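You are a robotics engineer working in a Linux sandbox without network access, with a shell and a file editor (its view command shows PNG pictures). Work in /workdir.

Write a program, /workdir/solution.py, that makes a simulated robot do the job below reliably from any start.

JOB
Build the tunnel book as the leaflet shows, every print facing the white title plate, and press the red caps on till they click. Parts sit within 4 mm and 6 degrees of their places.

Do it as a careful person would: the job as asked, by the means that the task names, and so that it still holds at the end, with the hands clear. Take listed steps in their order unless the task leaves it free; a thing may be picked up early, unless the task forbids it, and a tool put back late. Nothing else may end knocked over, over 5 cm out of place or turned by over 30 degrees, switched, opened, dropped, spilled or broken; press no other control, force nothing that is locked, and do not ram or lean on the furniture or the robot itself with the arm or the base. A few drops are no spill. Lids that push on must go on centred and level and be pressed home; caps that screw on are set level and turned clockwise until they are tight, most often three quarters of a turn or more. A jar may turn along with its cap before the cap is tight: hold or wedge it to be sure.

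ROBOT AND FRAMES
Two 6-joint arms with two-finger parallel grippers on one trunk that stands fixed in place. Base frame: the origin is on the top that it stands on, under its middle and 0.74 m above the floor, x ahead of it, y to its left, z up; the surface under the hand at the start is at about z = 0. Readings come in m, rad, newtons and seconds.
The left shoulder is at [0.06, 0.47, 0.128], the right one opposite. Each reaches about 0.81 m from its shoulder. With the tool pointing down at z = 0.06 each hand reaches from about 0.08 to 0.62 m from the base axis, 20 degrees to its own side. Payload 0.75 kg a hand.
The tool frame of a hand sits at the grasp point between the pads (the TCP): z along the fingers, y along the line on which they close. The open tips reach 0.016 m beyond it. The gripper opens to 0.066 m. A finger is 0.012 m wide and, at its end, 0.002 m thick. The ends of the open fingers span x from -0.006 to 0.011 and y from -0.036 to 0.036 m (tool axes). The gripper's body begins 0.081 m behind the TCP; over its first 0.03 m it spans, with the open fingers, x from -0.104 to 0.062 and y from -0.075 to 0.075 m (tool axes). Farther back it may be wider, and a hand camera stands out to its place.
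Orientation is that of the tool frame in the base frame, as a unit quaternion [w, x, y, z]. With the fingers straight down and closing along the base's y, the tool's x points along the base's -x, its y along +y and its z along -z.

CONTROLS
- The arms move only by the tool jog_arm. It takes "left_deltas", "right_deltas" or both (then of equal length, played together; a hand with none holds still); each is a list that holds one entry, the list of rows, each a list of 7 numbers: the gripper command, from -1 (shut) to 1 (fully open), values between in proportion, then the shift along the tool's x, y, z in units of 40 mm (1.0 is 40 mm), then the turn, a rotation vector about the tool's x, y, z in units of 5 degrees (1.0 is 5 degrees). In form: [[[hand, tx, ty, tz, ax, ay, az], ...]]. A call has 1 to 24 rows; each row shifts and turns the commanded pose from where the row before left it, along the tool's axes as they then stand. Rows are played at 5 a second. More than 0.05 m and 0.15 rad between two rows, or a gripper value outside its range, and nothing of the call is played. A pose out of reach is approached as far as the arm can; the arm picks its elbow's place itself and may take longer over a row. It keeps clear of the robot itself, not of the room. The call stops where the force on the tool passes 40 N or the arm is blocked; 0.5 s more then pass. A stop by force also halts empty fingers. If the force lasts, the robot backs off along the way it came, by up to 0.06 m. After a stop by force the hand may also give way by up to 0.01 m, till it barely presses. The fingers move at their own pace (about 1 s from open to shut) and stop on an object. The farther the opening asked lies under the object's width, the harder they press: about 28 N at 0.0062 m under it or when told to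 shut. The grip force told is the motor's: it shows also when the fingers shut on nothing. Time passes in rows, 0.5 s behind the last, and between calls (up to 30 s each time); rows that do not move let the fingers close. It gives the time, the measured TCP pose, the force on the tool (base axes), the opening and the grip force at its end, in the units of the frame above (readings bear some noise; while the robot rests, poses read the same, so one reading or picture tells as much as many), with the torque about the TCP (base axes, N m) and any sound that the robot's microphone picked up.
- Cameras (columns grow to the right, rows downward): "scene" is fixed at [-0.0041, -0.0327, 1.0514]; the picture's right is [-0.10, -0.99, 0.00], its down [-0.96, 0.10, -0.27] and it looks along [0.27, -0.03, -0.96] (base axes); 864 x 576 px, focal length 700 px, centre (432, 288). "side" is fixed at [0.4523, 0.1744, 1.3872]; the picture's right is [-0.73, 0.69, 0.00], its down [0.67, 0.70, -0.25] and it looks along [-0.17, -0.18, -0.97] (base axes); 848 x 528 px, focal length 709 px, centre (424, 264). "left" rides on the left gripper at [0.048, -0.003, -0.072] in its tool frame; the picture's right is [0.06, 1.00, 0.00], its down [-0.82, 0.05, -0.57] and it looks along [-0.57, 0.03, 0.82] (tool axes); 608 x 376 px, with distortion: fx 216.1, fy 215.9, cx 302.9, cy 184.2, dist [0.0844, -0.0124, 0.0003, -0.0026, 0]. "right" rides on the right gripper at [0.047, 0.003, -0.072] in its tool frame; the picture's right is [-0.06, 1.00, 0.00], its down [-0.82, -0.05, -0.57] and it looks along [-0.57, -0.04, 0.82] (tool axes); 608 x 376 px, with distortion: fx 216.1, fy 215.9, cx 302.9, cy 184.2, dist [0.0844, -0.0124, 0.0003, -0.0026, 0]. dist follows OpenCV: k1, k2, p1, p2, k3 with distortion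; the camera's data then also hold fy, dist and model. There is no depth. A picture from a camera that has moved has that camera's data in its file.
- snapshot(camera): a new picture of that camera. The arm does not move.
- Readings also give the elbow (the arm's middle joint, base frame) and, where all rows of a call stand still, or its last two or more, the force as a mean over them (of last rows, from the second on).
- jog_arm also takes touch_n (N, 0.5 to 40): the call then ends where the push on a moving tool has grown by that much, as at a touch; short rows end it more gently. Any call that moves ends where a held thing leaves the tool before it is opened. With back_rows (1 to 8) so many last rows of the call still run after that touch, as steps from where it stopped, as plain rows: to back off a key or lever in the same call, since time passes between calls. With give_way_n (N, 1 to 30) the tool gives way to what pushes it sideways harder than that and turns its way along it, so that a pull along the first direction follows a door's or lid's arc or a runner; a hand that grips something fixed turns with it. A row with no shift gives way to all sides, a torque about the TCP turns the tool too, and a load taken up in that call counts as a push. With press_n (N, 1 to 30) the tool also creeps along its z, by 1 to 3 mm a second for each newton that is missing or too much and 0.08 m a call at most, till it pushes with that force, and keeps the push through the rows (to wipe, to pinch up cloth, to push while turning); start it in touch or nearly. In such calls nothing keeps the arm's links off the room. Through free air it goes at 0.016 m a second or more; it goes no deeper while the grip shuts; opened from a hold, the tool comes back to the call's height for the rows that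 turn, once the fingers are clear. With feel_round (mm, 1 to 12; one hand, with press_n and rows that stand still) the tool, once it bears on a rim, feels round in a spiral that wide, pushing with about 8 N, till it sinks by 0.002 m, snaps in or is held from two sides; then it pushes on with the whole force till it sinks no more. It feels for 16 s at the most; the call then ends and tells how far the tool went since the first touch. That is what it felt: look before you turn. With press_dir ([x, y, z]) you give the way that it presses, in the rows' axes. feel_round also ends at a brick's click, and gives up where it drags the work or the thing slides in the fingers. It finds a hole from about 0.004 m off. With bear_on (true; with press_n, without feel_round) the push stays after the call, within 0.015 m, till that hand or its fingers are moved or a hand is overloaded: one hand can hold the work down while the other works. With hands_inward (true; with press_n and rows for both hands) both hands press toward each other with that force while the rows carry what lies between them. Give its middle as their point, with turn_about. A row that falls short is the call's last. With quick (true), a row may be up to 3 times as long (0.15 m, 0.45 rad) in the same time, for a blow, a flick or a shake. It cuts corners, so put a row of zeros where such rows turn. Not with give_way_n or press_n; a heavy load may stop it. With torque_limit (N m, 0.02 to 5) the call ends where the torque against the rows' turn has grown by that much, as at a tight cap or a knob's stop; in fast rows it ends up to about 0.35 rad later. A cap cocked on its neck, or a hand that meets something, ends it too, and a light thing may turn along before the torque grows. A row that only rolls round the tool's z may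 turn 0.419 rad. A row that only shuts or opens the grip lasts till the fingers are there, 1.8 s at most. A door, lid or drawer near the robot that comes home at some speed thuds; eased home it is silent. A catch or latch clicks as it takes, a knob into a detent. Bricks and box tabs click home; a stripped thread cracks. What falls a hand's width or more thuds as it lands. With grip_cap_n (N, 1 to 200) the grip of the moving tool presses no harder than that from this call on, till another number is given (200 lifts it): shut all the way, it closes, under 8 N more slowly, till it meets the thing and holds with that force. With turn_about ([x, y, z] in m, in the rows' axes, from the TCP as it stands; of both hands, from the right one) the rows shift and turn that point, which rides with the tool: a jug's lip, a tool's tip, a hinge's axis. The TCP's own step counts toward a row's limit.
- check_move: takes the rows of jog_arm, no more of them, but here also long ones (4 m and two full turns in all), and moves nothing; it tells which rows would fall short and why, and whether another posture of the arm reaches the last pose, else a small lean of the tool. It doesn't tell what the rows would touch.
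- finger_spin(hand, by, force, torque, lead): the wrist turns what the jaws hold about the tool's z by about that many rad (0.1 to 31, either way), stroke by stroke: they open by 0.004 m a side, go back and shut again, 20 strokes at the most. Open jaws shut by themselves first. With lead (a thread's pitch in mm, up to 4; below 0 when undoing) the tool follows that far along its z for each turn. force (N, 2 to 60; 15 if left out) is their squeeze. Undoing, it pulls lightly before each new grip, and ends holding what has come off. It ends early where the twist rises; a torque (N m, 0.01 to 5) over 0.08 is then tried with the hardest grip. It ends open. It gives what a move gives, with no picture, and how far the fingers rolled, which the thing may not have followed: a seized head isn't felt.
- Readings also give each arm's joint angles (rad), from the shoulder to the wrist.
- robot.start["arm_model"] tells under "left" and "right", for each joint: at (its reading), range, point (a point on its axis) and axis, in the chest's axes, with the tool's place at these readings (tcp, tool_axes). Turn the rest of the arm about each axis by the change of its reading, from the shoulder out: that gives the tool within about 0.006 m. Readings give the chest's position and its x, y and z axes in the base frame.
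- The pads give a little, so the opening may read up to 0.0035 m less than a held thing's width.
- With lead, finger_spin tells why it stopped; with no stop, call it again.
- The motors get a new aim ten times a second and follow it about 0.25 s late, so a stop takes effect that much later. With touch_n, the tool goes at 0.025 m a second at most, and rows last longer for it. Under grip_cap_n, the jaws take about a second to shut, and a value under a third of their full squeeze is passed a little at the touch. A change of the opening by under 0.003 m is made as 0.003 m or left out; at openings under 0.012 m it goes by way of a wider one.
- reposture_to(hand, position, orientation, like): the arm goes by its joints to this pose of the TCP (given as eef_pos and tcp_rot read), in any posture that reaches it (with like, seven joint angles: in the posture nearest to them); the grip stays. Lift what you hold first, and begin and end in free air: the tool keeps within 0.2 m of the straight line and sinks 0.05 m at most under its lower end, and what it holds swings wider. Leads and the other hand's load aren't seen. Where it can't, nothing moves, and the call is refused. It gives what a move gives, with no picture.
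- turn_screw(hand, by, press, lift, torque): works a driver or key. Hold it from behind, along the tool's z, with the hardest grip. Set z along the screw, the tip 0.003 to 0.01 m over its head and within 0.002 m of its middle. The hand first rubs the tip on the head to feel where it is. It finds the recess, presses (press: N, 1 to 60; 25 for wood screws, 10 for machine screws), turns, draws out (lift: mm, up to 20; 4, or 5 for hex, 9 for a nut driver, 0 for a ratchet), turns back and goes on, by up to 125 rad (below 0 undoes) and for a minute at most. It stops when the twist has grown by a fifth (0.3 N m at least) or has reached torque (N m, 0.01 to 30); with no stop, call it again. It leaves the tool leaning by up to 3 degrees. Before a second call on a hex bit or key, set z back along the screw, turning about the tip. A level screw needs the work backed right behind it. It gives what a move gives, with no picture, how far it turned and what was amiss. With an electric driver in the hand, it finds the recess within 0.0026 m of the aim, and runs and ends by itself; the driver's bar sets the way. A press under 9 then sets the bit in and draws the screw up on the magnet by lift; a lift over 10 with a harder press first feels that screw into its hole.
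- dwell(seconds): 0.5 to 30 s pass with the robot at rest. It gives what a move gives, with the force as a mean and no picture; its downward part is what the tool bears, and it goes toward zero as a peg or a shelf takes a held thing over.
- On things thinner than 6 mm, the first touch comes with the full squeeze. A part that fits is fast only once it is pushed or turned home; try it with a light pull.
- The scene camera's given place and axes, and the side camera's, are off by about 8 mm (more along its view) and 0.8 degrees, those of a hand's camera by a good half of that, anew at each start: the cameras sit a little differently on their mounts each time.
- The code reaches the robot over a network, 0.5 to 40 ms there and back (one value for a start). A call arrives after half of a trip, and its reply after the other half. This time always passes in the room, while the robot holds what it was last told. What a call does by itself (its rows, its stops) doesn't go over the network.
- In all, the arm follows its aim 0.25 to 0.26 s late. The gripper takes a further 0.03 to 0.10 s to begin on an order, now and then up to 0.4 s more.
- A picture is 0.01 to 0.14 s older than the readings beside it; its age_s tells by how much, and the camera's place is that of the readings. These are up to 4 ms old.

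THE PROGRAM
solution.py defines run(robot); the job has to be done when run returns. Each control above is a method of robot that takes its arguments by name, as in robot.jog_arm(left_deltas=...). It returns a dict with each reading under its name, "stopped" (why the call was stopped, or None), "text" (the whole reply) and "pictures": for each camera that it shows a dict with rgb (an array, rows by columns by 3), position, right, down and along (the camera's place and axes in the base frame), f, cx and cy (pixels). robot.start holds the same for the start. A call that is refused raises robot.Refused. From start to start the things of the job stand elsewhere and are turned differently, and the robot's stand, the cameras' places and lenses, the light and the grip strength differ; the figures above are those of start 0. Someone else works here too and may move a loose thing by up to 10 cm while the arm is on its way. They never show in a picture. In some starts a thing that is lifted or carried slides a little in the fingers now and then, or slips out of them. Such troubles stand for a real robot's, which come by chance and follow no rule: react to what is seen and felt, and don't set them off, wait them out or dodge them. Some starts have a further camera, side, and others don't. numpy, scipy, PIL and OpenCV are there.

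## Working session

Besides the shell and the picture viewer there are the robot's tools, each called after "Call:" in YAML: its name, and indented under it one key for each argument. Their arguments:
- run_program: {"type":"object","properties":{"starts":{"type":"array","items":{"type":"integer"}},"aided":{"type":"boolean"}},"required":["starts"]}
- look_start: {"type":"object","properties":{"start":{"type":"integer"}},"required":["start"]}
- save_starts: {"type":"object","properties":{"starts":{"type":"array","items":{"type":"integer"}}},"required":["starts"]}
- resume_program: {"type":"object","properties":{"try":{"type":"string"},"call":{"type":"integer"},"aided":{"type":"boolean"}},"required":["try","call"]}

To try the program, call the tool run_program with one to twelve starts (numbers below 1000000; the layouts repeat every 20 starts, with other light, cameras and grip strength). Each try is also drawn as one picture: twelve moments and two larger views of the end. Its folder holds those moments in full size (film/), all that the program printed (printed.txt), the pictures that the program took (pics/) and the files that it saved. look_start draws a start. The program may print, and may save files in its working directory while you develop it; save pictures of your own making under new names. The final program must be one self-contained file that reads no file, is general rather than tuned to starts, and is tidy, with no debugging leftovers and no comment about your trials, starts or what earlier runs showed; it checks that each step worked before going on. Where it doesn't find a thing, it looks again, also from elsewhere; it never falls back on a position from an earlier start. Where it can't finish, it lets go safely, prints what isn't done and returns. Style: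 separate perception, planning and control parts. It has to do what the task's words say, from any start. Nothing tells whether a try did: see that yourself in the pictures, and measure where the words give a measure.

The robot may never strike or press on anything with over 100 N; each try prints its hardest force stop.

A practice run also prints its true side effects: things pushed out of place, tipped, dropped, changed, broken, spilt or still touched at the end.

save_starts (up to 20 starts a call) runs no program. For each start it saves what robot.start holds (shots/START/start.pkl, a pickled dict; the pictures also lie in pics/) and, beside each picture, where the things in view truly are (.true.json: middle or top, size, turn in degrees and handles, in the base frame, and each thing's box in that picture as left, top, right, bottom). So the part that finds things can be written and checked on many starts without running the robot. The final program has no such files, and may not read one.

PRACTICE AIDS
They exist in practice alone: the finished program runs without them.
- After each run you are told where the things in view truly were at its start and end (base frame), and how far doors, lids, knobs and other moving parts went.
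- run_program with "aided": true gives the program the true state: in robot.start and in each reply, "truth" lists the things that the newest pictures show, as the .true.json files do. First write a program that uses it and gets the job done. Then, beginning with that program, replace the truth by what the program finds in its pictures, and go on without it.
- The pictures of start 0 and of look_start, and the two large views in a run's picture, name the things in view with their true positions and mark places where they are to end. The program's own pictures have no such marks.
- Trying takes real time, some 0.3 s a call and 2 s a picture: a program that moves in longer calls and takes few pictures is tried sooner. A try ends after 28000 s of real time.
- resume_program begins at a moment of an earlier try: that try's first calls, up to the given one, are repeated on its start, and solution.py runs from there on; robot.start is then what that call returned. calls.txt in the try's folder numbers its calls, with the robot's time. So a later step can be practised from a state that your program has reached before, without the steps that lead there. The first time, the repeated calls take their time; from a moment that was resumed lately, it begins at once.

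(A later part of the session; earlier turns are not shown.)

```bash
cd /workdir && cat src/f_job.py
```

```text
# ======================================================================================
# The job
# ======================================================================================

class Workshop:
    """Both arms in the room: getting about, calibrating and finding things."""

    CALIBRATION_TOUR = [((0.0, 0.03, 0.2), 90, 35), ((0.06, 0.06, 0.18), 70, 40), ((-0.05, 0.0, 0.18), 100, 45),
                        ((-0.03, 0.1, 0.19), 120, 15), ((-0.03, 0.08, 0.17), 170, 5), ((-0.01, 0.09, 0.17), 200, 10),
                        ((0.0, 0.1, 0.17), 230, 10), ((0.03, 0.2, 0.2), 100, 35), ((-0.04, 0.15, 0.2), 60, 50)]
    SURVEYS = [[(-0.03, -0.45), (-0.03, -0.30), (-0.03, -0.14)], [(0.12, -0.36), (0.12, -0.16), (-0.14, -0.10)],
               [(0.10, 0.22), (-0.12, 0.26)], [(0.16, -0.42), (-0.14, -0.34)]]
    COUNTS = {"rail": 2, "cap": 4}

    def __init__(self, robot):
        self.left, self.right = Arm(robot, "left"), Arm(robot, "right")
        self.world = World([self.left, self.right])

    def sided(self, arm, place, azimuth=90, lean=35):
        """A tool pose that is given for the left arm, mirrored for the right one."""
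        sign = 1 if arm is self.left else -1
        return Pose(np.multiply(place, (1, sign, 1)), leaning(-sign * azimuth, lean))

    def way(self, arm, goal):
        q = arm.calibration.solve(goal)
        room = Room(arm.calibration, arm.shape(), self.world.around(arm))
        return room.path(arm.q, q) if q is not None and room.clearance(q) > 0.001 else None

    def go(self, arm, goal):
        """Move to a pose by a free way; the other arm makes room if it has to."""
        path = self.way(arm, goal)
        if not path and self.park(self.world.other(arm)):
            path = self.way(arm, goal)
        dbg('  go', arm.side, goal.p * 1e3, path and len(path))
        arm.follow(path)

    def park(self, arm):
        """Take an arm out of the other's way; tells whether it had to move."""
        home = self.sided(arm, (-0.03, 0.33, 0.24), 90, 20)
        away = np.linalg.norm(arm.tool.p - home.p) > 0.02
        if away:
            arm.follow(self.way(arm, home))
        return away

    def openings(self):
        """The base's empty slots and holes."""
        return self.world.empty("card", SLOT_X), self.world.empty("pillar", HOLES)

    def screens(self, arm, *without):
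        """What may hide things from an arm's camera."""
        loads = [moved(each.tool @ each.held, box_between(*BLOCKS[each.load.kind]))
                 for each in self.world.arms if each.load and each.load not in without]
        return self.world.around(arm, *without) + loads

    def locate(self, arm, view=None):
        """Take a picture and improve the arm's calibration by the fixtures in it; gives the view, or None."""
        view, calibration = view or arm.look(), arm.calibration
        view.pose = calibration.camera(arm.q)
        doubt, boxes = calibration.camera_doubt(arm.q), self.screens(arm)
        slots, holes = self.openings()
        blur = np.sqrt(np.trace(doubt[:3, :3])) / 0.25 * view.focal[0]
        reaches = [reach for reach in (10, 7, 5, 3, 2) if reach < 3 + 4 * blur]
        fit_camera(view, lambda eye: fixture_outline(eye, (), holes), boxes, np.linalg.inv(doubt), reaches)
        fit = fit_camera(view, lambda eye: fixture_outline(eye, slots, holes), boxes, trust(0.005, 0.03), (2, 1.5, 1.5))
        dbg('  locate', arm.side, fit.agreeing, fit.tried, calibration.camera(arm.q).step_to(fit.pose) * 1e3)
        keep(view)
        if fit.agreeing < max(50, 0.55 * fit.tried):
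            return None
        calibration.add(arm.q, fit)
        return view

    def spread_arms(self):
        for arm in self.world.arms:
            arm.synchronise()
            arm.slide(Pose(self.sided(arm, (0.27, 0.33, 0.25)).p, arm.tool.R))

    def calibrate(self, arm):
        """Find the kit from above, then tour round it to learn the arm's errors."""
        for place in ((0.32, 0.06, 0.25), (0.29, 0.11, 0.28), (0.34, 0.12, 0.24)):
            arm.calibration.restart(Pose())
            arm.follow(joint_line(arm.q, arm.calibration.solve(self.sided(arm, place, 100, 35))))
            view = arm.look()
            kit = search_kit(view)
            for each in (arm, self.world.other(arm)):
                if not each.calibration.sightings:
                    each.calibration.restart(kit)
            if self.locate(arm, view):
                break
        else:
            raise Trouble("the kit wasn't found")
        for stop in self.CALIBRATION_TOUR:
            tool = self.sided(arm, *stop)
            if ease(arm, tool, OPEN, self.world.around(arm), 0) > 0.3 and abs(arm.calibration.solve(tool)[5] - arm.q[5]) < 2.8:
                self.go(arm, tool)
                self.locate(arm)
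        if len(arm.calibration.sightings) < 5:
            raise Trouble(f"the {arm.side} arm couldn't be calibrated")
        self.park(arm)

    def name_cards(self):
        """Tell the cards in the rack by the colours of their prints."""
        readings = []
        for place, azimuth, lean in (((-0.12, 0.23, 0.19), 180, 0), ((-0.14, 0.25, 0.21), 170, 5), ((-0.13, 0.2, 0.18), 190, 0)):
            self.go(self.left, Pose(place, leaning(azimuth, lean)))
            view = self.left.look()
            readings.append(read_prints(self.locate(self.left, view) or view, self.screens(self.left)))
            dbg('prints', readings[-1][0], readings[-1][1])
            if readings[-1][1] < 0.25:
                break
        slots, _ = min(readings, key=lambda reading: reading[1])
        for name, slot in zip(PRINTS, slots):
            self.world.of_kind("card", False)[slot].name = name

    def missing(self, kind):
        return self.COUNTS[kind] - sum(part.kind == kind for part in self.world.parts)

    def find_loose_parts(self):
        """Look over board and table until both rails and all four caps are known."""
        for survey in self.SURVEYS:
            if not (self.missing("rail") or self.missing("cap")):
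                break
            views = []
            for x, y in survey:
                arm = self.left if y > 0 else self.right
                tool = self.sided(arm, (x, abs(y), 0.25))
                if ease(arm, tool, OPEN, self.world.standing(arm), 0) > 0:
                    arm.set_opening(OPEN)
                    self.go(arm, tool)
                    view = arm.look()
                    views.append(self.locate(arm, view) or view)
            floor = Floor(views, self.world.standing(self.right))
            for flat in floor.rails() if self.missing("rail") else ():
                self.inspect("rail", flat)
            for middle in floor.caps() if self.missing("cap") else ():
                self.inspect("cap", Pose(middle))
        if self.missing("rail") or self.missing("cap"):
            raise Trouble("not all rails and caps were found")

    def inspect(self, kind, near):
        """Look closely at a place where a loose part seems to be, and take note of it if it's there."""
        if not self.missing(kind):
            return
        yaw = np.degrees(np.arctan2(near.R[1, 0], near.R[0, 0]))
        distance, azimuths = (0.14, (yaw + 90, yaw - 90)) if kind == "rail" else (0.12, range(0, 360, 30))
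        target = np.r_[near.p[:2], floor_under(near.p) + 0.008]
        tries = 0
        for arm in (self.right, self.left) if near.p[1] < 0.05 else (self.left, self.right):
            for tool in viewpoints(arm, target, distance, azimuths, self.world.standing(arm))[:2 - tries]:
                tries += 1
                arm.set_opening(OPEN)
                self.go(arm, tool)
                view, boxes = arm.look(), self.screens(arm)
                fit = see_rail(view, near, boxes) if kind == "rail" else see_cap(view, target, boxes)
                dbg('inspect', kind, near.p * 1e3, '->', fit.pose.p * 1e3, fit.pose.R[:, 2], fit.agreeing, fit.tried)
                keep(view, part=fit.pose, kind=kind)
                if convincing(fit):
                    self.world.parts.append(Part(kind, fit.pose))
                    return
            if tries == 2:
                return


class Handler(Workshop):
    """Takes parts, sees how they sit in the hand, and moves the loose ones to where they can be fitted from."""

    RISE = 0.04

    def __init__(self, robot):
        super().__init__(robot)
        self.errand = None

    def grip(self, arm, part, grasp):
        """Look for a part at its place, and shut the fingers on it."""
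        arm.set_opening(OPENINGS[part.kind])
        self.go(arm, (part.pose @ grasp).shifted(RISES[part.kind] * Z))
        if part.kind != "card":
            view = arm.look()
            fit = see_again(view, part.kind, part.pose, self.screens(arm, part))
            dbg('  before', part.name, fit.agreeing, fit.tried, part.pose.step_to(fit.pose) * 1e3)
            keep(view, part=fit.pose, kind=part.kind)
            if convincing(fit):
                part.pose = fit.pose
            elif part.kind in self.COUNTS and not part.built:
                self.world.parts.remove(part)
                raise Trouble(f"a {part.kind} isn't where it was")
        tool, tip = part.pose @ grasp, [Z * TIP]
        arm.slide(tool.shifted(0.6 * self.RISE * Z))
        arm.settle(tool.shifted(0.6 * self.RISE * Z), tip, 0.0015)
        arm.slide(tool, 0.008, False)
        arm.settle(tool, tip, 0.001, 3)
        if arm.tool.p[2] > tool.p[2] + 0.003:
            arm.slide(tool.shifted(self.RISE * Z), free=False)
            raise Trouble(f"the fingers met something at a {part.kind}")
        arm.set_opening(0)
        dbg('  gripped', arm.opening * 1e3)
        if not arm.holds(part.kind):
            arm.set_opening(OPENINGS[part.kind])
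            arm.slide(tool.shifted(self.RISE * Z), free=False)
            raise Trouble(f"a {part.kind} wasn't gripped")
        arm.load, arm.held = part, squared(arm.tool.inverse() @ part.pose)

    def take(self, arm, part, grasp):
        """Grip a part and lift it clear."""
        self.grip(arm, part, grasp)
        arm.slide(arm.tool.shifted(0.024 * Z), 0.008, False)
        arm.slide((part.pose @ grasp).shifted(self.RISE * Z))
        arm.check_load()

    def leave(self, arm, pose, opening=None):
        """Let go of the load, which then rests at a pose, and rise from it."""
        part, tool = arm.load, arm.tool
        arm.check_load()
        arm.load, part.pose = None, pose
        arm.set_opening(opening or OPENINGS[part.kind])
        arm.slide(tool.shifted(RISES[part.kind] * Z), 0.012, False)

    def weigh(self, arm, views=None, ground=None):
        """See how the load sits in the hand; gives its pose."""
        arm.check_load()
        views = views or [arm.look()]
        fit = see_in_hand(views, arm.tool, arm.load.kind, arm.held, self.world.standing(arm), ground)
        dbg('  in hand', fit.agreeing, fit.tried, (arm.tool @ arm.held).step_to(fit.pose) * 1e3, 'at', fit.pose.p * 1e3)
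        keep(views[-1], part=fit.pose, kind=arm.load.kind, tool=arm.tool)
        if convincing(fit, 0.5):
            arm.held = arm.tool.inverse() @ fit.pose
        return arm.tool @ arm.held

    def fetch(self, transfer):
        self.park(self.world.other(transfer.arm))
        self.errand, transfer.part.pose = transfer, transfer.source
        self.take(transfer.arm, transfer.part, transfer.grasp)

    def put_down(self, arm, *preferred):
        """Put the load down, at a preferred place if the hand can get there, and see how it has come to rest."""
        part = arm.load
        self.weigh(arm)
        place = Mover(self.world, part).deposit(arm, preferred) or part.pose
        self.go(arm, place.shifted(self.RISE * Z) @ arm.held.inverse())
        self.weigh(arm)
        arm.slide(place.shifted(0.008 * Z) @ arm.held.inverse(), 0.012)
        arm.settle(place.shifted(0.008 * Z) @ arm.held.inverse(), [arm.held.p], 0.0015)
        arm.guide([place.shifted(0.004 * Z), place])
        self.leave(arm, place)
        if part.kind in self.COUNTS:
            self.world.parts.remove(part)
            self.inspect(part.kind, Pose(part.middle(), place.R))

    def shift(self, transfer):
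        """Move a loose part to another place; tells whether there was one to move."""
        if transfer:
            dbg('shift', transfer.arm.side, transfer.part.kind, transfer.source.p * 1e3, transfer.place.p * 1e3, transfer.place.R[:, 2], transfer.ease)
            self.fetch(transfer)
            self.put_down(transfer.arm, transfer.place)
        return bool(transfer)

    def seats(self, kind):
        """The free seats for pillars, rails or caps, the left ones first."""
        if kind == "rail":
            seats = [Pose((0, y, RAIL_Z)) for _, y in HOLES[::2]]
        else:
            seats = [Pose((*hole, CAP_Z if kind == "cap" else SEAT_Z)) for hole in HOLES]
        taken = [part.pose.p for part in self.world.of_kind(kind, True)]
        return [seat for seat in seats if all(np.linalg.norm(seat.p - p) > 0.02 for p in taken)]

    def allot(self, kind, extra=()):
        """Share the loose parts out among the free seats: for each seat its part's mover, and the transfer if there is one."""
        self.find_loose_parts()
        movers, seats = [Mover(self.world, part) for part in self.world.of_kind(kind, False)], self.seats(kind)
        if kind == "pillar":
            movers, seats = movers[:1], seats[:1]
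        table = [[mover.direct(mover.part.pose, seat, extra) for mover in movers] for seat in seats]
        eases = np.array([[min(transfer.ease, Mover.GOOD) if transfer else -1 for transfer in row] for row in table])
        dbg('allot', kind, eases.ravel() * 100)
        return [(seats[i], movers[j], table[i][j]) for i, j in zip(*linear_sum_assignment(-eases))]

    def lay_out(self):
        """Put those parts on the table in front that couldn't be fitted from where they lie once the book stands."""
        for kind in self.COUNTS:
            for _ in range(self.COUNTS[kind] + 3):
                awkward = (mover.relay(seat) for seat, mover, transfer in self.allot(kind, [FINISHED_BOOK])
                           if not transfer or transfer.ease < 0.5)
                if not self.shift(next(filter(None, awkward), None)):
                    break

    def bring(self, kind):
        """Get hold of the next pillar, rail or cap; gives the arm and the pose in which the part is to sit."""
        for _ in range(5):
            if any(arm.load for arm in self.world.arms):
                return self.errand.arm, self.errand.place
            seat, mover, transfer = self.allot(kind)[0]
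            if transfer:
                self.fetch(transfer)
            elif not self.shift(mover.relay(seat)):
                break
        raise Trouble(f"no {kind} can be brought to its seat")

    def recover(self, afresh):
        """Put the hands in order after a trouble. A part on its way to its seat is kept, unless it's to be taken afresh."""
        for arm in self.world.arms:
            part = arm.load
            if part and not arm.holds(part.kind):
                dbg('LOST', part.name, arm.opening)
                arm.load = None
                self.world.parts.remove(part)
                if part.kind not in self.COUNTS: raise RuntimeError('dropped')
            elif part and (part.built or part.snapped):
                part.built = True
                self.leave(arm, arm.tool @ arm.held)
            elif part and part.kind != "card" and (afresh or part.kind == "cap" or self.errand.place.p[2] < SEAT_Z):
                self.world.setbacks.append((arm, self.errand.grasp))
                self.put_down(arm)


class Builder(Handler):
    """Builds the book, step by step."""

    CARD_GRASP = Pose((0, 0, 0.101), leaning(-90, 37))
    CARD_WATCH = Pose((-0.14, -0.12, 0.09), leaning(220, -15))
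    ATTEMPTS = 8

    def __init__(self, robot):
        super().__init__(robot)
        self.finished = 0

    def steps(self):
        steps = [("spreading the arms", self.spread_arms),
                 ("calibrating the left arm", partial(self.calibrate, self.left)),
                 ("reading the cards", self.name_cards),
                 ("parking", partial(self.park, self.left)),
                 ("calibrating the right arm", partial(self.calibrate, self.right)),
                 ("finding rails and caps", self.find_loose_parts),
                 ("laying out rails and caps", self.lay_out)]
        steps += [(f"the {name} card", partial(self.insert_card, name, x)) for name, x in zip(PRINTS, SLOT_X)]
        for kind, count, fit in (("pillar", 4, self.insert_pillar), ("rail", 2, self.fit_rail), ("cap", 4, self.fit_cap)):
            steps += [(f"{kind} {k}", partial(self.fit_up_to, kind, k, fit)) for k in range(1, count + 1)]
        return steps + [("pressing the caps", self.press_caps), ("clearing the hands", self.clear_hands)]

    def build(self):
        steps = self.steps()
        for label, step in steps[self.finished:STOP]:
            trouble = self.attempt(step, label)
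            if trouble:
                print(f"Stopped: {trouble}. Not done: " + ", ".join(label for label, _ in steps[self.finished:]))
                self.attempt(self.clear_hands)
                return
            self.finished += 1
            checkpoint(self.finished, self)

    def attempt(self, step, label=''):
        """Try a step until it works; gives the last trouble if it doesn't."""
        self.world.setbacks = []
        for count in range(self.ATTEMPTS):
            try:
                dbg('STEP', self.finished, label, count)
                self.recover(afresh=count % 3 == 0)
                step()
                return None
            except Trouble as trouble:
                dbg('TROUBLE', trouble)
                checkpoint(f't{ncall()}', self)
                last = trouble
        return last

    def fit_up_to(self, kind, count, fit):
        if len(self.world.of_kind(kind, True)) < count:
            fit()

    def clear_hands(self):
        for arm in self.world.arms:
            if arm.load:
                self.put_down(arm, arm.load.pose)
        for arm in self.world.arms:
            self.park(arm)

    def confirm(self, arm, part, observer=None):
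        """See that the part which an arm has let go sits in its seat; if it doesn't, take it again."""
        view, boxes = (observer or arm).look(), self.screens(observer or arm, part)
        if part.kind in self.COUNTS:
            fit = see_again(view, part.kind, part.pose, boxes)
        else:
            fit = see_standing(view, part.pose, OUTLINES[part.kind], boxes)
        dbg('  confirm', part.name, fit.agreeing, fit.tried, part.pose.step_to(fit.pose) * 1e3, part.snapped)
        keep(view, part=fit.pose, kind=part.kind)
        part.built = part.snapped or convincing(fit, 0.5) and np.linalg.norm(fit.pose.p - part.pose.p) < 0.0045
        if not part.built:
            part.pose = fit.pose if convincing(fit) else part.pose
            self.take(arm, part, arm.held.inverse())
            raise Trouble(f"a {part.kind} doesn't sit in its seat")

    # ---------------------------------------------------------------- cards and pillars

    def sight(self, arm, observer):
        """See the card in the hand and the base below it with both cameras; gives the base's pose as the arm has to take it."""
        views = [each.look() for each in (arm, observer)]
        base, seen = (see_base(view, *self.openings(), self.screens(each)) for view, each in zip(views, (arm, observer)))
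        dbg('  base', Pose().step_to(base) * 1e3, Pose().step_to(seen) * 1e3)
        views[1].pose = base @ seen.inverse() @ views[1].pose
        arm.blank_fingers(views[1])
        self.weigh(arm, views)
        return base

    def insert_card(self, name, x):
        arm, observer = self.left, self.right
        card = next(part for part in self.world.parts if part.name == name)
        if np.linalg.norm(observer.tool.p - self.CARD_WATCH.p) > 0.01:
            observer.set_opening(OPEN)
            self.go(observer, self.CARD_WATCH)
        if not arm.load:
            self.take(arm, card, self.CARD_GRASP)
        self.leave(arm, self.lower_card(arm, observer, x), 0.013)
        self.confirm(arm, card, observer)

    def lower_card(self, arm, observer, x, error=np.zeros(3)):
        """A low corner taps its way into the slot and is drawn to its end; then the card is levelled and lowered."""
        slot, foot = Pose(X * x), np.array([Y, -Y]) * CARD_HALF[1]

        def at(short, depth, tilt, aside=0):
            corner = np.array([aside, 1000 * SLOT_HALF[1] - short, 1000 * BASE_Z - depth]) / 1000 + error
            return slot @ Pose(corner, turn(-X * np.radians(tilt))) @ Pose(foot[1])

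        def corners_in_slot():
            return 1000 * ((slot.inverse() @ arm.tool @ arm.held)(foot) - BASE_Z * Z)

        def note(label):
            dbg('  ' + label, (corners_in_slot() - np.array([Y, -Y]) * 55.6).ravel())

        self.go(arm, at(5, -20, 9.5, 3.5) @ arm.held.inverse())
        slot = self.sight(arm, observer) @ slot
        for reach in (3.5, 6):
            arm.slide(at(5, -12, 9.5, reach) @ arm.held.inverse(), 0.006)
            arm.settle(at(5, -12, 9.5, reach) @ arm.held.inverse(), arm.held(foot), (0.001, 0.0015, 0.003))
            if arm.tap(arm.held(foot[0]), slot(BASE_Z * Z)[2], -X * reach / 500):
                break
        else:
            raise Trouble("a card didn't find its slot")
        note('peck')
        (aside, along, low), (_, _, high) = corners_in_slot() - 1000 * error
        short, tilt = 1000 * SLOT_HALF[1] - along, np.degrees((high - low) / (2000 * CARD_HALF[1]))
        arm.guide([at(short, depth, tilt, aside) for depth in (6, 7, 8)])
        note('deeper')
        arm.guide([at(*stage, aside) for stage in np.linspace((short, 8, tilt), (-2, 10, tilt), 7)[1:]])
        note('dragged')
        arm.guide([at(*stage, aside) for stage in np.linspace((-2, 10, tilt), (-2.7, 12, 1), 7)[1:]] + [at(-0.5, 12.5, 0, aside)])
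        note('level')
        self.sight(arm, observer)
        note('seen')
        if corners_in_slot()[:, 2].max() > -3.5:
            arm.slide(arm.tool.shifted(0.03 * Z), 0.007, False)
            raise Trouble("a card didn't enter its slot")
        arm.guide([at(0.6, depth, 0) for depth in (13.5, 14.5, 15.5)])
        arm.settle(at(0.6, 15.5, 0) @ arm.held.inverse(), [np.zeros(3)], (0.001, 0.0015, 0.002), 3)
        note('down')
        return slot.shifted(SEAT_Z * Z)

    def insert_pillar(self):
        """The tilted foot is dragged until its rim drops into the hole; then the pillar is set upright and lowered."""
        arm, place = self.bring("pillar")
        pillar, hole = arm.load, np.r_[place.p[:2], BASE_Z]
        way = drag_direction(arm, place, np.radians(12), self.world.around(arm))
        inward = 0.0007 * unit((arm.shoulder - hole) * (1, 1, 0))

        def at(beyond, depth, tilt):
            rim = hole + inward * (tilt > 0) + way * (PILLAR_RADIUS + beyond / 1000) - Z * depth / 1000
            return Pose(rim, turn(np.cross(Z, way) * np.radians(tilt))) @ Pose(-PILLAR_RADIUS * way, place.R)

        def depth():
            return BASE_Z - (arm.tool @ arm.held).p[2]

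        self.sound(arm, Pose(hole + 0.008 * np.sign(hole[1]) * Y, place.R))
        arm.slide(at(-2, -11, 12) @ arm.held.inverse(), 0.012)
        hole = see_hole(arm.look(), hole, self.screens(arm))
        arm.slide(at(-3, -2.5, 12) @ arm.held.inverse(), 0.004)
        arm.settle(at(-3, -2.5, 12) @ arm.held.inverse(), [arm.held.p], (0.001, 0.001, 0.002))
        arm.guide([at(-3, down, 12) for down in (0, 2, 3.5)])
        arm.swing(arm.held.p, 0.008 * way)
        dbg('  dragged', way, ((arm.tool @ arm.held).p - hole) * 1e3)
        arm.guide([at(*stage) for stage in ((4, 5.5, 10), (3.5, 7, 7), (2.5, 8.5, 4), (1.5, 10, 2), (0.5, 11, 0))])
        dbg('  upright', ((arm.tool @ arm.held).p - hole) * 1e3)
        if depth() > 0.0035:
            arm.guide([at(0, down, 0) for down in np.linspace(min(15, 1000 * depth()), 17.5, 4)[1:]])
            dbg('  lowered', ((arm.tool @ arm.held).p - hole) * 1e3)
        if depth() < 0.011:
            arm.guide([at(0, down, 0) for down in np.linspace(1000 * depth(), -10, 5)[1:]])
            raise Trouble("a pillar didn't enter its hole")
        self.leave(arm, at(0, 1000 * (BASE_Z - SEAT_Z), 0), 0.026)
        self.confirm(arm, pillar)

    def sound(self, arm, stand):
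        """Stand the load on the base for a moment, to see exactly where its foot is in the hand."""
        self.go(arm, stand.shifted(0.025 * Z) @ arm.held.inverse())
        self.weigh(arm)
        arm.slide(stand.shifted(0.012 * Z) @ arm.held.inverse(), 0.006)
        arm.settle(stand.shifted(0.012 * Z) @ arm.held.inverse(), [arm.held.p], (0.0015, 0.0015, 0.003))
        if arm.touch_down(arm.held.p, stand.p[2] - 0.008):
            self.weigh(arm, ground=stand.p[2])
        arm.slide(arm.tool.shifted(0.012 * Z), 0.006, False)

    # ---------------------------------------------------------------- rails and caps

    def sight_pin(self, arm, near, axes, offset):
        """Hover so that the pin near a place shows beside the load, at an offset in its axes; gives the pin's tip."""
        pillar = min(self.world.of_kind("pillar", True), key=lambda pillar: np.linalg.norm((pillar.pose.p - near)[:2]))
        for choice in hovers(arm, pillar.pose(Z * PIN_TOP), axes, offset):
            path = next(filter(None, (self.way(arm, hover @ arm.held.inverse()) for hover in choice)), None)
            if not path:
                continue
            arm.follow(path)
            view = arm.look()
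            view.blank_out([self.weigh(arm, [view])(SOLIDS[arm.load.kind])], 2)
            boxes = self.screens(arm, pillar, arm.load, *self.world.of_kind("rail", True))
            fit = see_pin(view, pillar.pose, pillar_outline if arm.load.kind == "rail" else pin_outline, boxes)
            dbg('  pin', fit.agreeing, fit.tried, (fit.pose(Z * PIN_TOP) - pillar.pose(Z * PIN_TOP)) * 1e3, fit.pose(Z * PIN_TOP) * 1e3)
            keep(view, part=fit.pose, kind='pillar')
            if convincing(fit):
                pillar.pose = fit.pose
                break
        return pillar.pose(Z * PIN_TOP)

    def fit_rail(self):
        """The rail is lowered level over both pins of its side."""
        arm, place = self.bring("rail")
        rail, holes = arm.load, np.array([-X, X]) * RAIL_HOLE_X
        offset = (0.02, 0.032 * np.sign(place.R[1, 1] * place.p[1]), -0.03)
        pins = np.array([self.sight_pin(arm, hole, place.R, offset) for hole in place(holes)])
        along = unit((pins[1] - pins[0]) * (1, 1, 0))
        seat = Pose((*pins.mean(0)[:2], RAIL_Z), np.c_[along, np.cross(Z, along), Z])
        self.go(arm, seat.shifted(0.035 * Z) @ arm.held.inverse())
        arm.slide(seat.shifted(0.022 * Z) @ arm.held.inverse(), 0.008)
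        arm.settle(seat.shifted(0.022 * Z) @ arm.held.inverse(), arm.held(holes), (0.0008, 0.0008, 0.002))
        arm.guide([seat.shifted(height * Z) for height in (0.0195, 0.017, 0.015, 0.013, 0.011)])
        ends = self.weigh(arm)(holes)
        dbg('  ends', (ends - seat(holes)).ravel() * 1e3)
        if ends[:, 2].max() > RAIL_Z + 0.0148:
            arm.slide(arm.tool.shifted(0.02 * Z), 0.007, False)
            raise Trouble("a rail didn't go over its pins")
        arm.guide([seat.shifted(height * Z) for height in (0.006, 0.003, 0.001)])
        dbg('  ends', ((arm.tool @ arm.held)(holes) - seat(holes)).ravel() * 1e3)
        self.leave(arm, seat)
        self.confirm(arm, rail)

    def fit_cap(self):
        """The cap is set over the tip of its pin, and pressed home if the pin is on the hand's own side."""
        arm, place = self.bring("cap")
        self.sound(arm, place.shifted(-0.024 * np.sign(place.p[0]) * X))
        cap, pin = arm.load, self.sight_pin(arm, place.p, place.R, (0.025, 0, -0.022))
        seat = Pose((*pin[:2], CAP_Z), place.R)
        arm.slide(seat.shifted(0.022 * Z) @ arm.held.inverse(), 0.012)
        arm.slide(seat.shifted(0.012 * Z) @ arm.held.inverse(), 0.01)
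        arm.settle(seat.shifted(0.012 * Z) @ arm.held.inverse(), [arm.held.p], (0.0006, 0.0006, 0.002), 8)
        arm.guide([seat.shifted(height * Z) for height in (0.0095, 0.0075, 0.0055, 0.004, 0.0025)])
        dbg('  cap at', ((arm.tool @ arm.held).p - seat.p) * 1e3, cap.snapped)
        if (arm.tool @ arm.held).p[2] > CAP_Z + 0.005 and not cap.snapped:
            arm.slide(arm.tool.shifted(0.02 * Z), 0.007, False)
            raise Trouble("a cap didn't go over its pin")
        cap.built = True
        if arm is self.world.nearest_arm(seat.p) and not cap.snapped:
            arm.press()
        self.leave(arm, seat)
        self.confirm(arm, cap)

    def press_caps(self):
        """Caps that haven't snapped home yet are gripped by the nearer hand and pressed."""
        self.fit_up_to("cap", 4, self.fit_cap)
        for cap in self.world.of_kind("cap", True):
            if not cap.snapped:
                arm, mover = self.world.nearest_arm(cap.pose.p), Mover(self.world, cap)
                options = [(*mover.best(arm, grasp, [cap.pose @ spin for spin in SPINS["cap"]]), grasp)
                           for grasp in FITTING_GRASPS["cap"]]
                _, cap.pose, grasp = max(options, key=lambda option: min(option[0], Mover.GOOD))
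                self.park(self.world.other(arm))
                self.grip(arm, cap, grasp)
                arm.press()
                self.leave(arm, cap.pose)
                self.confirm(arm, cap)
                if not cap.snapped:
                    raise Trouble("a cap didn't click")


def run(robot):
    builder = restore() if RESUME else Builder(robot)
    builder.build()
```

```bash
cd /workdir && cat src/d_plan.py
```

```text
# ======================================================================================
# Planning: the hand's shape, what stands in its way, and paths between poses
# ======================================================================================

OPEN, TIP = 0.066, 0.016
HAND_BLOCKS = [((-0.030, -0.075, -0.105), (0.030, 0.075, -0.075)), ((-0.030, -0.030, -0.230), (0.030, 0.030, -0.105)),
               ((0.030, -0.014, -0.095), (0.062, 0.014, -0.062)), ((-0.108, -0.024, -0.137), (-0.030, 0.024, -0.096))]
FINGER_SECTIONS = [(TIP, -0.006, 0.006, 0.002), (-0.05, -0.007, 0.028, 0.020), (-0.075, -0.008, 0.020, 0.025)]
LINK_RADIUS = 0.035
TABLE = ((-1.0, -1.0, -0.1), (1.0, 1.0, 0.0))
LEAFLET = moved(Pose((0.21, 0, 0), turn(0.5 * Y)), box_between((0, -0.22, 0), (0.15, 0.22, 0.33)))
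WALLS = [((-1.0, -0.7, 0), (1.0, -0.6, 1.5)), ((0.37, -1.0, 0), (0.5, 1.0, 1.5))]
TRUNK = [((-0.052, -0.052, 0), (0.052, 0.052, 0.05)), ((-0.05, -0.042, 0), (0.042, 0.042, 0.11)),
         ((-0.15, -0.03, 0), (0.03, 0.03, 1.1))]


def lattice(low, high, spacing):
    """Points on the faces of a block."""
    axes = [np.linspace(a, b, int(np.ceil((b - a) / spacing)) + 1) for a, b in zip(low, high)]
    points = np.stack(np.meshgrid(*axes, indexing="ij"), -1).reshape(-1, 3)
    return points[((points == low) | (points == high)).any(1)]


def finger_points():
    """Points on the finger of the +y side, when shut; its sections give z, both ends in x, and the thickness."""
    depths, *sizes = np.array(FINGER_SECTIONS[::-1]).T
    sections = [(z, *(np.interp(z, depths, size) for size in sizes)) for z in np.arange(TIP, depths[0], -0.006)]
    return np.array([(x, y, z) for z, back, front, thickness in sections
                     for x in np.linspace(back, front, 5) for y in (0, thickness)])


FINGER, HAND = finger_points(), np.concatenate([lattice(*block, 0.013) for block in HAND_BLOCKS])


def fingers(opening):
    return [(FINGER + Y * opening / 2) * (1, side, 1) for side in (-1, 1)]


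def hand_points(opening):
    return np.concatenate(fingers(opening) + [HAND])


def link_boxes(calibration, q):
    """The upper arm and the forearm."""
    joints = calibration.kit().inverse()(calibration.chain.frames(q)[1][[1, 2, 4]])
    boxes = []
    for a, b in zip(joints, joints[1:]):
        along = unit(b - a)
        across = unit(np.cross(Z, along))
        half = np.array([np.linalg.norm(b - a) / 2, 0, 0]) + LINK_RADIUS
        boxes.append(Box(Pose((a + b) / 2, np.c_[along, across, np.cross(along, across)]), half))
    return boxes


def arm_boxes(calibration, q):
    blocks = HAND_BLOCKS + [((-0.028, -0.055, -0.075), (0.028, 0.055, TIP))]
    return link_boxes(calibration, q) + [moved(calibration.tool(q), box_between(*block)) for block in blocks]


def gap(points, boxes, limit=0.05):
    """The least distance from any of the points to any of the boxes, up to a limit."""
    least = limit
    for pose, half in boxes:
        beyond = np.abs((points - pose.p) @ pose.R) - half
        farthest = np.maximum(np.maximum(beyond[:, 0], beyond[:, 1]), beyond[:, 2])
        near = farthest < least
        if near.any():
            least = min(least, (np.linalg.norm(np.maximum(beyond[near], 0), axis=1) + np.minimum(farthest[near], 0)).min())
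    return least


def joint_line(q0, q1, pace=0.08):
    count = int(np.abs((q1 - q0) / (1, 1, 1, 1.6, 1.6, 1.6)).max() / pace) + 1
    return [q0 + (q1 - q0) * k / count for k in range(1, count + 1)]


def tool_line(calibration, q, goal, pace=0.025):
    """Joint angles along a straight move of the tool, or None."""
    start = calibration.tool(q)
    step = start.step_to(goal)
    count = int(max(np.linalg.norm(step[:3]), 0.25 * np.linalg.norm(step[3:])) / pace) + 1
    path = []
    for k in range(1, count + 1):
        before, q = q, calibration.solve(start.nudged(step * k / count), q)
        if q is None or np.abs(q - before).max() > 1:
            return None
        path.append(q)
    return path


class Part:
    """A piece of the kit, and where it was last seen."""

    def __init__(self, kind, pose, name=None):
        self.kind, self.pose, self.name = kind, pose, name or kind
        self.built = self.snapped = False

    def box(self):
        return moved(self.pose, box_between(*BLOCKS[self.kind]))

    def middle(self):
        return self.box().pose.p

    def points(self):
        return lattice(*BLOCKS[self.kind], 0.01)


class World:
    """What stands where, as boxes in the kit frame, and which arms and grasps have failed at the step in hand."""

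    def __init__(self, arms):
        self.arms = arms
        self.setbacks = []
        self.parts = [Part("card", Pose((x, RACK_Y, FLOOR_Z))) for x in RACK_X]
        self.parts += [Part("pillar", Pose((x, HOLDER_Y, FLOOR_Z))) for x in np.roll(HOLDER_X, -1)]

    def other(self, arm):
        return self.arms[arm is self.arms[0]]

    def nearest_arm(self, place):
        return self.arms[int(place[1] < 0)]

    def of_kind(self, kind, built):
        return [part for part in self.parts if part.kind == kind and part.built == built]

    def standing(self, arm, *without):
        """The fixtures, the walls, the trunk and the parts that no hand holds."""
        absent = without + tuple(arm.load for arm in self.arms)
        tops = [box_between((*low[:2], high[2] - 0.0002), high) for low, high in (BASE, HOLDER, RACK)]
        return ([box_between(*block) for block in (FENCE, BASE, HOLDER, RACK, *WALLS)] + tops + [LEAFLET]
                + [moved(arm.calibration.kit().inverse(), box_between(*block)) for block in TRUNK]
                + [part.box() for part in self.parts if part not in absent])

    def around(self, arm, *without):
        """All that may be in the way of an arm or its camera, but for board and table."""
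        other = self.other(arm)
        return self.standing(arm, *without) + arm_boxes(other.calibration, other.q)

    def empty(self, kind, places):
        """Those slots (x) or holes (x, y) of the base in which no part stands."""
        taken = [part.pose.p for part in self.of_kind(kind, True)]
        return [place for place in places if all(np.abs(p[:np.size(place)] - place).max() > 0.01 for p in taken)]


FLOORS = [box_between(*block) for block in (TABLE, BOARD)]
SUNK_FLOORS = [moved(Pose(-0.004 * Z), box) for box in FLOORS]
FINISHED_BOOK = box_between((-0.086, -0.084, 0), (0.086, 0.084, CAP_Z + CAP_HEIGHT))


class Room:
    """The free room of one arm with what it carries, among a set of obstacles."""

    LINK = lattice((-1, -1, -1), (1, 1, 1), 0.7)

    def __init__(self, calibration, points, obstacles):
        self.calibration, self.points, self.obstacles = calibration, points, obstacles + FLOORS

    def clearance(self, q):
        forearm = link_boxes(self.calibration, q)[1]
        return gap(np.r_[self.calibration.tool(q)(self.points), forearm.pose(self.LINK * forearm.half)], self.obstacles)

    def free(self, a, b, least):
        """Whether the straight way of the joints between two postures keeps its distance."""
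        return all(self.clearance(q) >= least for q in joint_line(a, b, 0.035))

    def raised(self, q, lift):
        """A path up by so much, drawn in towards the shoulder if the arm's reach needs it."""
        tool = self.calibration.tool(q)
        inward = unit((self.calibration.kit().inverse()(self.calibration.chain.points[0]) - tool.p) * (1, 1, 0))
        for back in (0, 0.4, 0.8):
            path = tool_line(self.calibration, q, tool.shifted(lift * (Z + back * inward))) if lift else [q]
            if path:
                return path
        return None

    def over_the_top(self, start, goal, least):
        """The lowest way up, across and down, as three legs; or None."""
        heights = [self.calibration.tool(q).p[2] for q in (start, goal)]
        for level in (0, 0.08, 0.13, 0.18, 0.215, 0.25, 0.29, 0.34):
            up, down = (self.raised(q, max(0, level - height)) for q, height in zip((start, goal), heights))
            if up and down and min(map(self.clearance, up + down)) >= 0.6 * least:
                if self.free(up[-1], down[-1], min(0.02, 0.9 * self.clearance(up[-1]), 0.9 * self.clearance(down[-1]))
                             if level else 0.02) and min(self.clearance(up[-1]), self.clearance(down[-1])) > 0.012:
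                    return [up, joint_line(up[-1], down[-1]), down[-2::-1] + [goal]]
        return None

    def detour(self, start, goal, least):
        """A way by random postures, grown from both ends until they meet; or None."""
        chance = np.random.default_rng(0)
        trees = [[[start]], [[goal]]]
        for count in range(400):
            tree, far = trees[count % 2], trees[1 - count % 2]
            route = tree[chance.integers(len(tree))]
            q = route[-1] + chance.normal(size=6) * chance.choice((0.05, 0.15, 0.3))
            if not (self.calibration.chain.allows(q) and self.clearance(q) > 1.5 * least and self.free(route[-1], q, least)):
                continue
            tree.append(route + [q])
            nearest = min(far, key=lambda other: np.abs(other[-1] - q).sum())
            if self.free(q, nearest[-1], least):
                stops = (tree[-1] + nearest[::-1])[::1 - 2 * (count % 2)]
                legs = []
                while len(stops) > 1:
                    k = max(k for k in range(1, len(stops)) if k == 1 or self.free(stops[0], stops[k], least))
                    legs.append(joint_line(stops[0], stops[k], 0.04))
                    stops = stops[k:]
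                return legs
        return None

    def path(self, start, goal):
        """Joint angles from one posture to another that keep their distance, with a halt at each corner; or None."""
        least = min(0.012, self.clearance(start) - 0.001, self.clearance(goal) - 0.001)
        legs = self.over_the_top(start, goal, least) or self.detour(start, goal, least)
        return legs and [q for leg in legs for q in leg + leg[-1:] * (len(leg) > 1)]


def ease(arm, tool, opening, obstacles, rise=0.04):
    """How comfortably an arm holds its tool at a pose and rises from it: 1 at best, 0 where it can't."""
    if tool.R[2, 2] > -0.68:
        return 0.0
    q = arm.calibration.solve(tool)
    top = q if q is None else arm.calibration.solve(tool.shifted(rise * Z), q)
    if top is None or abs(top[5] - q[5]) > 1:
        return 0.0
    tips = tool(np.concatenate(fingers(opening)))
    if gap(tips, FLOORS) < 0.0005:
        return 0.0
    tips = np.concatenate([tips + lift * rise * Z for lift in (0, 0.5, 1)])
    body = Room(arm.calibration, HAND, obstacles)
    return max(0.0, min(1.0, gap(tips, obstacles + SUNK_FLOORS) / 0.0055, min(body.clearance(q), body.clearance(top)) / 0.016,
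                        (top[2] - 0.2) / 0.35, (3.1 - abs(q[5])) / 0.25))


def viewpoints(arm, target, distance, azimuths, obstacles):
    """Tool poses from which the camera looks down on a point, above the fingers in its picture; the best first."""
    found = []
    for farther, lean in [(farther, lean) for farther in (0, 0.04, 0.09) for lean in (10, 25, 40)]:
        for azimuth in azimuths:
            axes = leaning(azimuth, lean)
            sight = axes @ arm.calibration.mount.R @ unit((0, -0.47, 1))
            tool = Pose(target - (distance + farther) * sight - axes @ arm.calibration.mount.p, axes)
            if not hidden(target - (distance + farther) * sight, np.array([target]), obstacles)[0]:
                if ease(arm, tool, OPEN, obstacles, 0) > 0.9 and gap(tool(hand_points(OPEN)), obstacles + FLOORS) > 0.012:
                    roll = abs(arm.calibration.solve(tool)[5] - arm.q[5])
                    found.append((25 * farther + lean / 15 + 0.2 * roll, tool))
        if len(found) > 3:
            break
    return [tool for _, tool in sorted(found, key=lambda entry: entry[0])]


def hovers(arm, point, axes, offset):
    """Poses of the load from which a point shows beside it, at about an offset in its axes.

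    For each distance there is a choice of poses, in which the hand leans ever farther out to reach.
    """
    across = unit(np.cross(point - arm.shoulder, Z))
    leans = [turn(across * angle) @ axes for angle in np.radians((0, 12, 24))]
    return [[Pose(point - leaned @ (np.array(offset) * (farther, farther, 1)), leaned) for leaned in leans]
            for farther in (1.0, 1.25, 0.85)]


# --------------------------------------------------------------------------------------
# Grasps, and transfers of the loose parts
# --------------------------------------------------------------------------------------

WIDTHS = {"card": 2 * CARD_HALF[0], "pillar": 2 * PILLAR_RADIUS, "rail": 2 * RAIL_HALF[1], "cap": 2 * CAP_RADIUS}
OPENINGS = {"card": 0.020, "pillar": 0.032, "rail": 0.044, "cap": 0.030}
RISES = {"card": 0.04, "pillar": 0.10, "rail": 0.04, "cap": 0.04}
SPINS = {kind: [Pose(R=turn(Z * angle)) for angle in np.radians(np.arange(0, 360, pace))]
         for kind, pace in (("pillar", 15), ("rail", 180), ("cap", 20))}
Transfer = namedtuple("Transfer", "ease arm part grasp source place")


def tip_grasp(lean, along=0.0, spare=0.002):
    """The tool's pose on a low part that it holds by its fingertips, which end just above the part's bottom."""
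    axes = leaning(0, lean)
    height = spare + 0.004 * abs(axes[2, 2]) + 0.006 * abs(axes[2, 0]) if abs(lean) < 45 else 0.008
    return Pose((along, 0, height) - axes[:, 2] * (TIP - 0.004), axes)


def stem_grasp(lean, depth):
    """The tool's pose low on a pillar, whose axis passes so far beyond the TCP; the camera sees the foot from the side."""
    axes = leaning(0, -lean)
    return Pose(0.038 * Z - depth * axes[:, 2], axes)


def drag_direction(arm, place, tilt, obstacles):
    """The way in which to tilt and drag a pillar at its hole: as nearly round the shoulder as there is room for."""
    radial = unit((place.p - arm.shoulder) * (1, 1, 0))
    points = arm.shape()
    points = points[(place @ arm.held.inverse())(points)[:, 2] > place.p[2] + 0.02]

    def room(angle):
        tilted = Pose((*place.p[:2], BASE_Z), turn(np.cross(Z, turn(Z * angle) @ radial) * tilt) @ place.R)
        tool = tilted @ arm.held.inverse()
        q = arm.calibration.solve(tool, arm.q)
        return -1 if q is None else min(0.006, Room(arm.calibration, points, obstacles).clearance(q)) - 0.003 * abs(np.cos(angle))

    return turn(Z * max(np.radians((90, -90, 65, -65, 115, -115)), key=room)) @ radial


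FITTING_GRASPS = {"pillar": [stem_grasp(35, 0.006)], "rail": [tip_grasp(lean) for lean in (0, 15, 30)],
                  "cap": [tip_grasp(lean, spare=0.003) for lean in (0, 15, 25, 35)]}
CARRYING_GRASPS = {"pillar": FITTING_GRASPS["pillar"],
                   "rail": [tip_grasp(lean, along, spare) for spare in (0.002, 0.004) for along in (0, 0.025, -0.025)
                            for lean in (0, 15, 30, -15)],
                   "cap": [tip_grasp(lean) for lean in (0, 20, 35, -20, 50, -50, 140, -140, 90, 70, 110, 180)]}


class Mover:
    """Works out how a loose part gets to its seat: at once, or by way of a place on the table in front of the board."""

    GOOD, FAIR = 0.85, 0.3

    def __init__(self, world, part):
        self.world, self.part, self.kind = world, part, part.kind
        self.known = {}

    def best(self, arm, grasp, poses, extra=()):
        """The easiest of some poses of the part for a grasp, with its ease."""
        key = (arm.side, id(grasp), len(extra), np.array([np.c_[pose.R, pose.p] for pose in poses]).tobytes())
            bearers = self.world.of_kind("pillar", True) + self.world.of_kind("rail", True) if poses[0].p[2] > RAIL_Z + 0.004 else []
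            obstacles = self.world.standing(arm, self.part, *bearers) + list(extra)
            level = [pose for pose in poses if self.kind == "rail" or abs(pose.R[2, 1]) < 0.1]
            eases = [ease(arm, pose @ grasp, OPENINGS[self.kind], obstacles) for pose in level]
            rolls = [abs(arm.calibration.solve(pose @ grasp)[5]) if value else 0 for pose, value in zip(level, eases)]
            slants = [abs(np.sin(2 * np.arccos(np.clip(pose.R[2, 2], -1, 1)))) for pose in level]
            choice = np.argmax(eases - 0.01 * np.array(rolls) - 0.3 * np.array(slants)) if level else None
            self.known[key] = (eases[choice], level[choice]) if level else (0.0, None)

    def transfer(self, grasps, source, places, extra=()):
        """The first good transfer by either arm from a pose to one of the places, else the best that is fair."""
        fair = []
        for grasp in grasps:
            for arm in sorted(self.world.arms, key=lambda arm: np.linalg.norm(arm.shoulder - places[0].p)):
                taking, spun = self.best(arm, grasp, [source @ spin for spin in SPINS[self.kind]], extra)
                if taking >= self.FAIR:
                    giving, place = self.best(arm, grasp, places)
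                    caution = 0.7 ** min(2, self.world.setbacks.count((arm, grasp)))
                    fair.append(Transfer(min(taking, giving) * caution, arm, self.part, grasp, spun, place))
                    if fair[-1].ease >= self.GOOD:
                        return fair[-1]
        return max((transfer for transfer in fair if transfer.ease >= self.FAIR), key=lambda t: t.ease, default=None)

    def direct(self, source, seat, extra=()):
        if source.R[2, 2] < 0.995:
            return None
        return self.transfer(FITTING_GRASPS[self.kind], source, [seat @ spin for spin in SPINS[self.kind]], extra)

    def spots(self):
        """Free places for the part on the table in front of the board."""
        arm = self.world.arms[0]
        obstacles = self.world.standing(arm, self.part) + [box_between(*BOARD)]
        middle = arm.calibration.kit().inverse().p[1]
        if self.kind == "rail":
            spots = [Pose((x, middle + y, 0), turn(Z * np.pi / 2)) for y in (0.03, 0.06, 0, 0.09, -0.04, -0.08, -0.15)
                     for x in (-0.185, -0.2, -0.175)]
        else:
            spots = [Pose((x, middle + y, 0)) for y in (-0.13, -0.17, 0.15, 0.19, 0.11, -0.09, -0.05, 0.05, 0, -0.21)
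                     for x in (-0.185, -0.225)]
        return [spot for spot in spots if gap(spot(self.part.points()), obstacles) > 0.017]

    def settings(self, rest):
        """Poses in which to let go of the part so that it comes to rest as given."""
        tilts = np.radians((0, 10, -10) if self.kind == "cap" else (0,))
        return [(rest @ spin @ Pose(R=turn(Y * tilt))).shifted(Z * (0.0005 + 0.01 * abs(tilt)))
                for tilt in tilts for spin in SPINS[self.kind]]

    def deposit(self, arm, preferred):
        """A pose in which an arm can put down the part as it sits in its hand: a preferred one, or any on the table."""
        grasp, choices = arm.held.inverse(), [[pose] for pose in preferred]
        choices += [self.settings(spot) for spot in self.spots()]
        if self.kind == "cap":
            choices += [self.settings(cap_resting(spot.p, heading(azimuth))) for spot in self.spots()[:3]
                        for azimuth in range(0, 360, 45)]
        options = (self.best(arm, grasp, poses) for poses in choices)
        return next((pose for value, pose in options if value >= 0.5 * self.FAIR), None)

    def relay(self, seat):
        """A transfer that brings the part nearer to a pose from which it can be fitted; or None."""
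        grasps, source = CARRYING_GRASPS[self.kind], self.part.pose
        spots = [spot for spot in self.spots() if np.linalg.norm(spot.p - source.p) > 0.01 or source.R[2, 2] < 0.9]
        for least in (self.GOOD, self.FAIR):
            for spot in spots:
                there = self.transfer(grasps, source, self.settings(spot))
                onward = there and self.direct(spot, seat)
                if onward and onward.ease >= least:
                    return there
        if source.R[2, 2] > 0.9 or self.kind != "cap":
            return next(filter(None, (self.transfer(grasps, source, self.settings(spot)) for spot in spots)), None)
        for spot in spots:
            for azimuth in range(0, 360, 45):
                lying = cap_resting(spot.p, heading(azimuth))
                there = self.transfer(grasps, source, self.settings(lying))
                onward = there and self.transfer(grasps, lying, self.settings(spot))
                if onward and onward.ease >= self.GOOD:
                    return there
        return None
```

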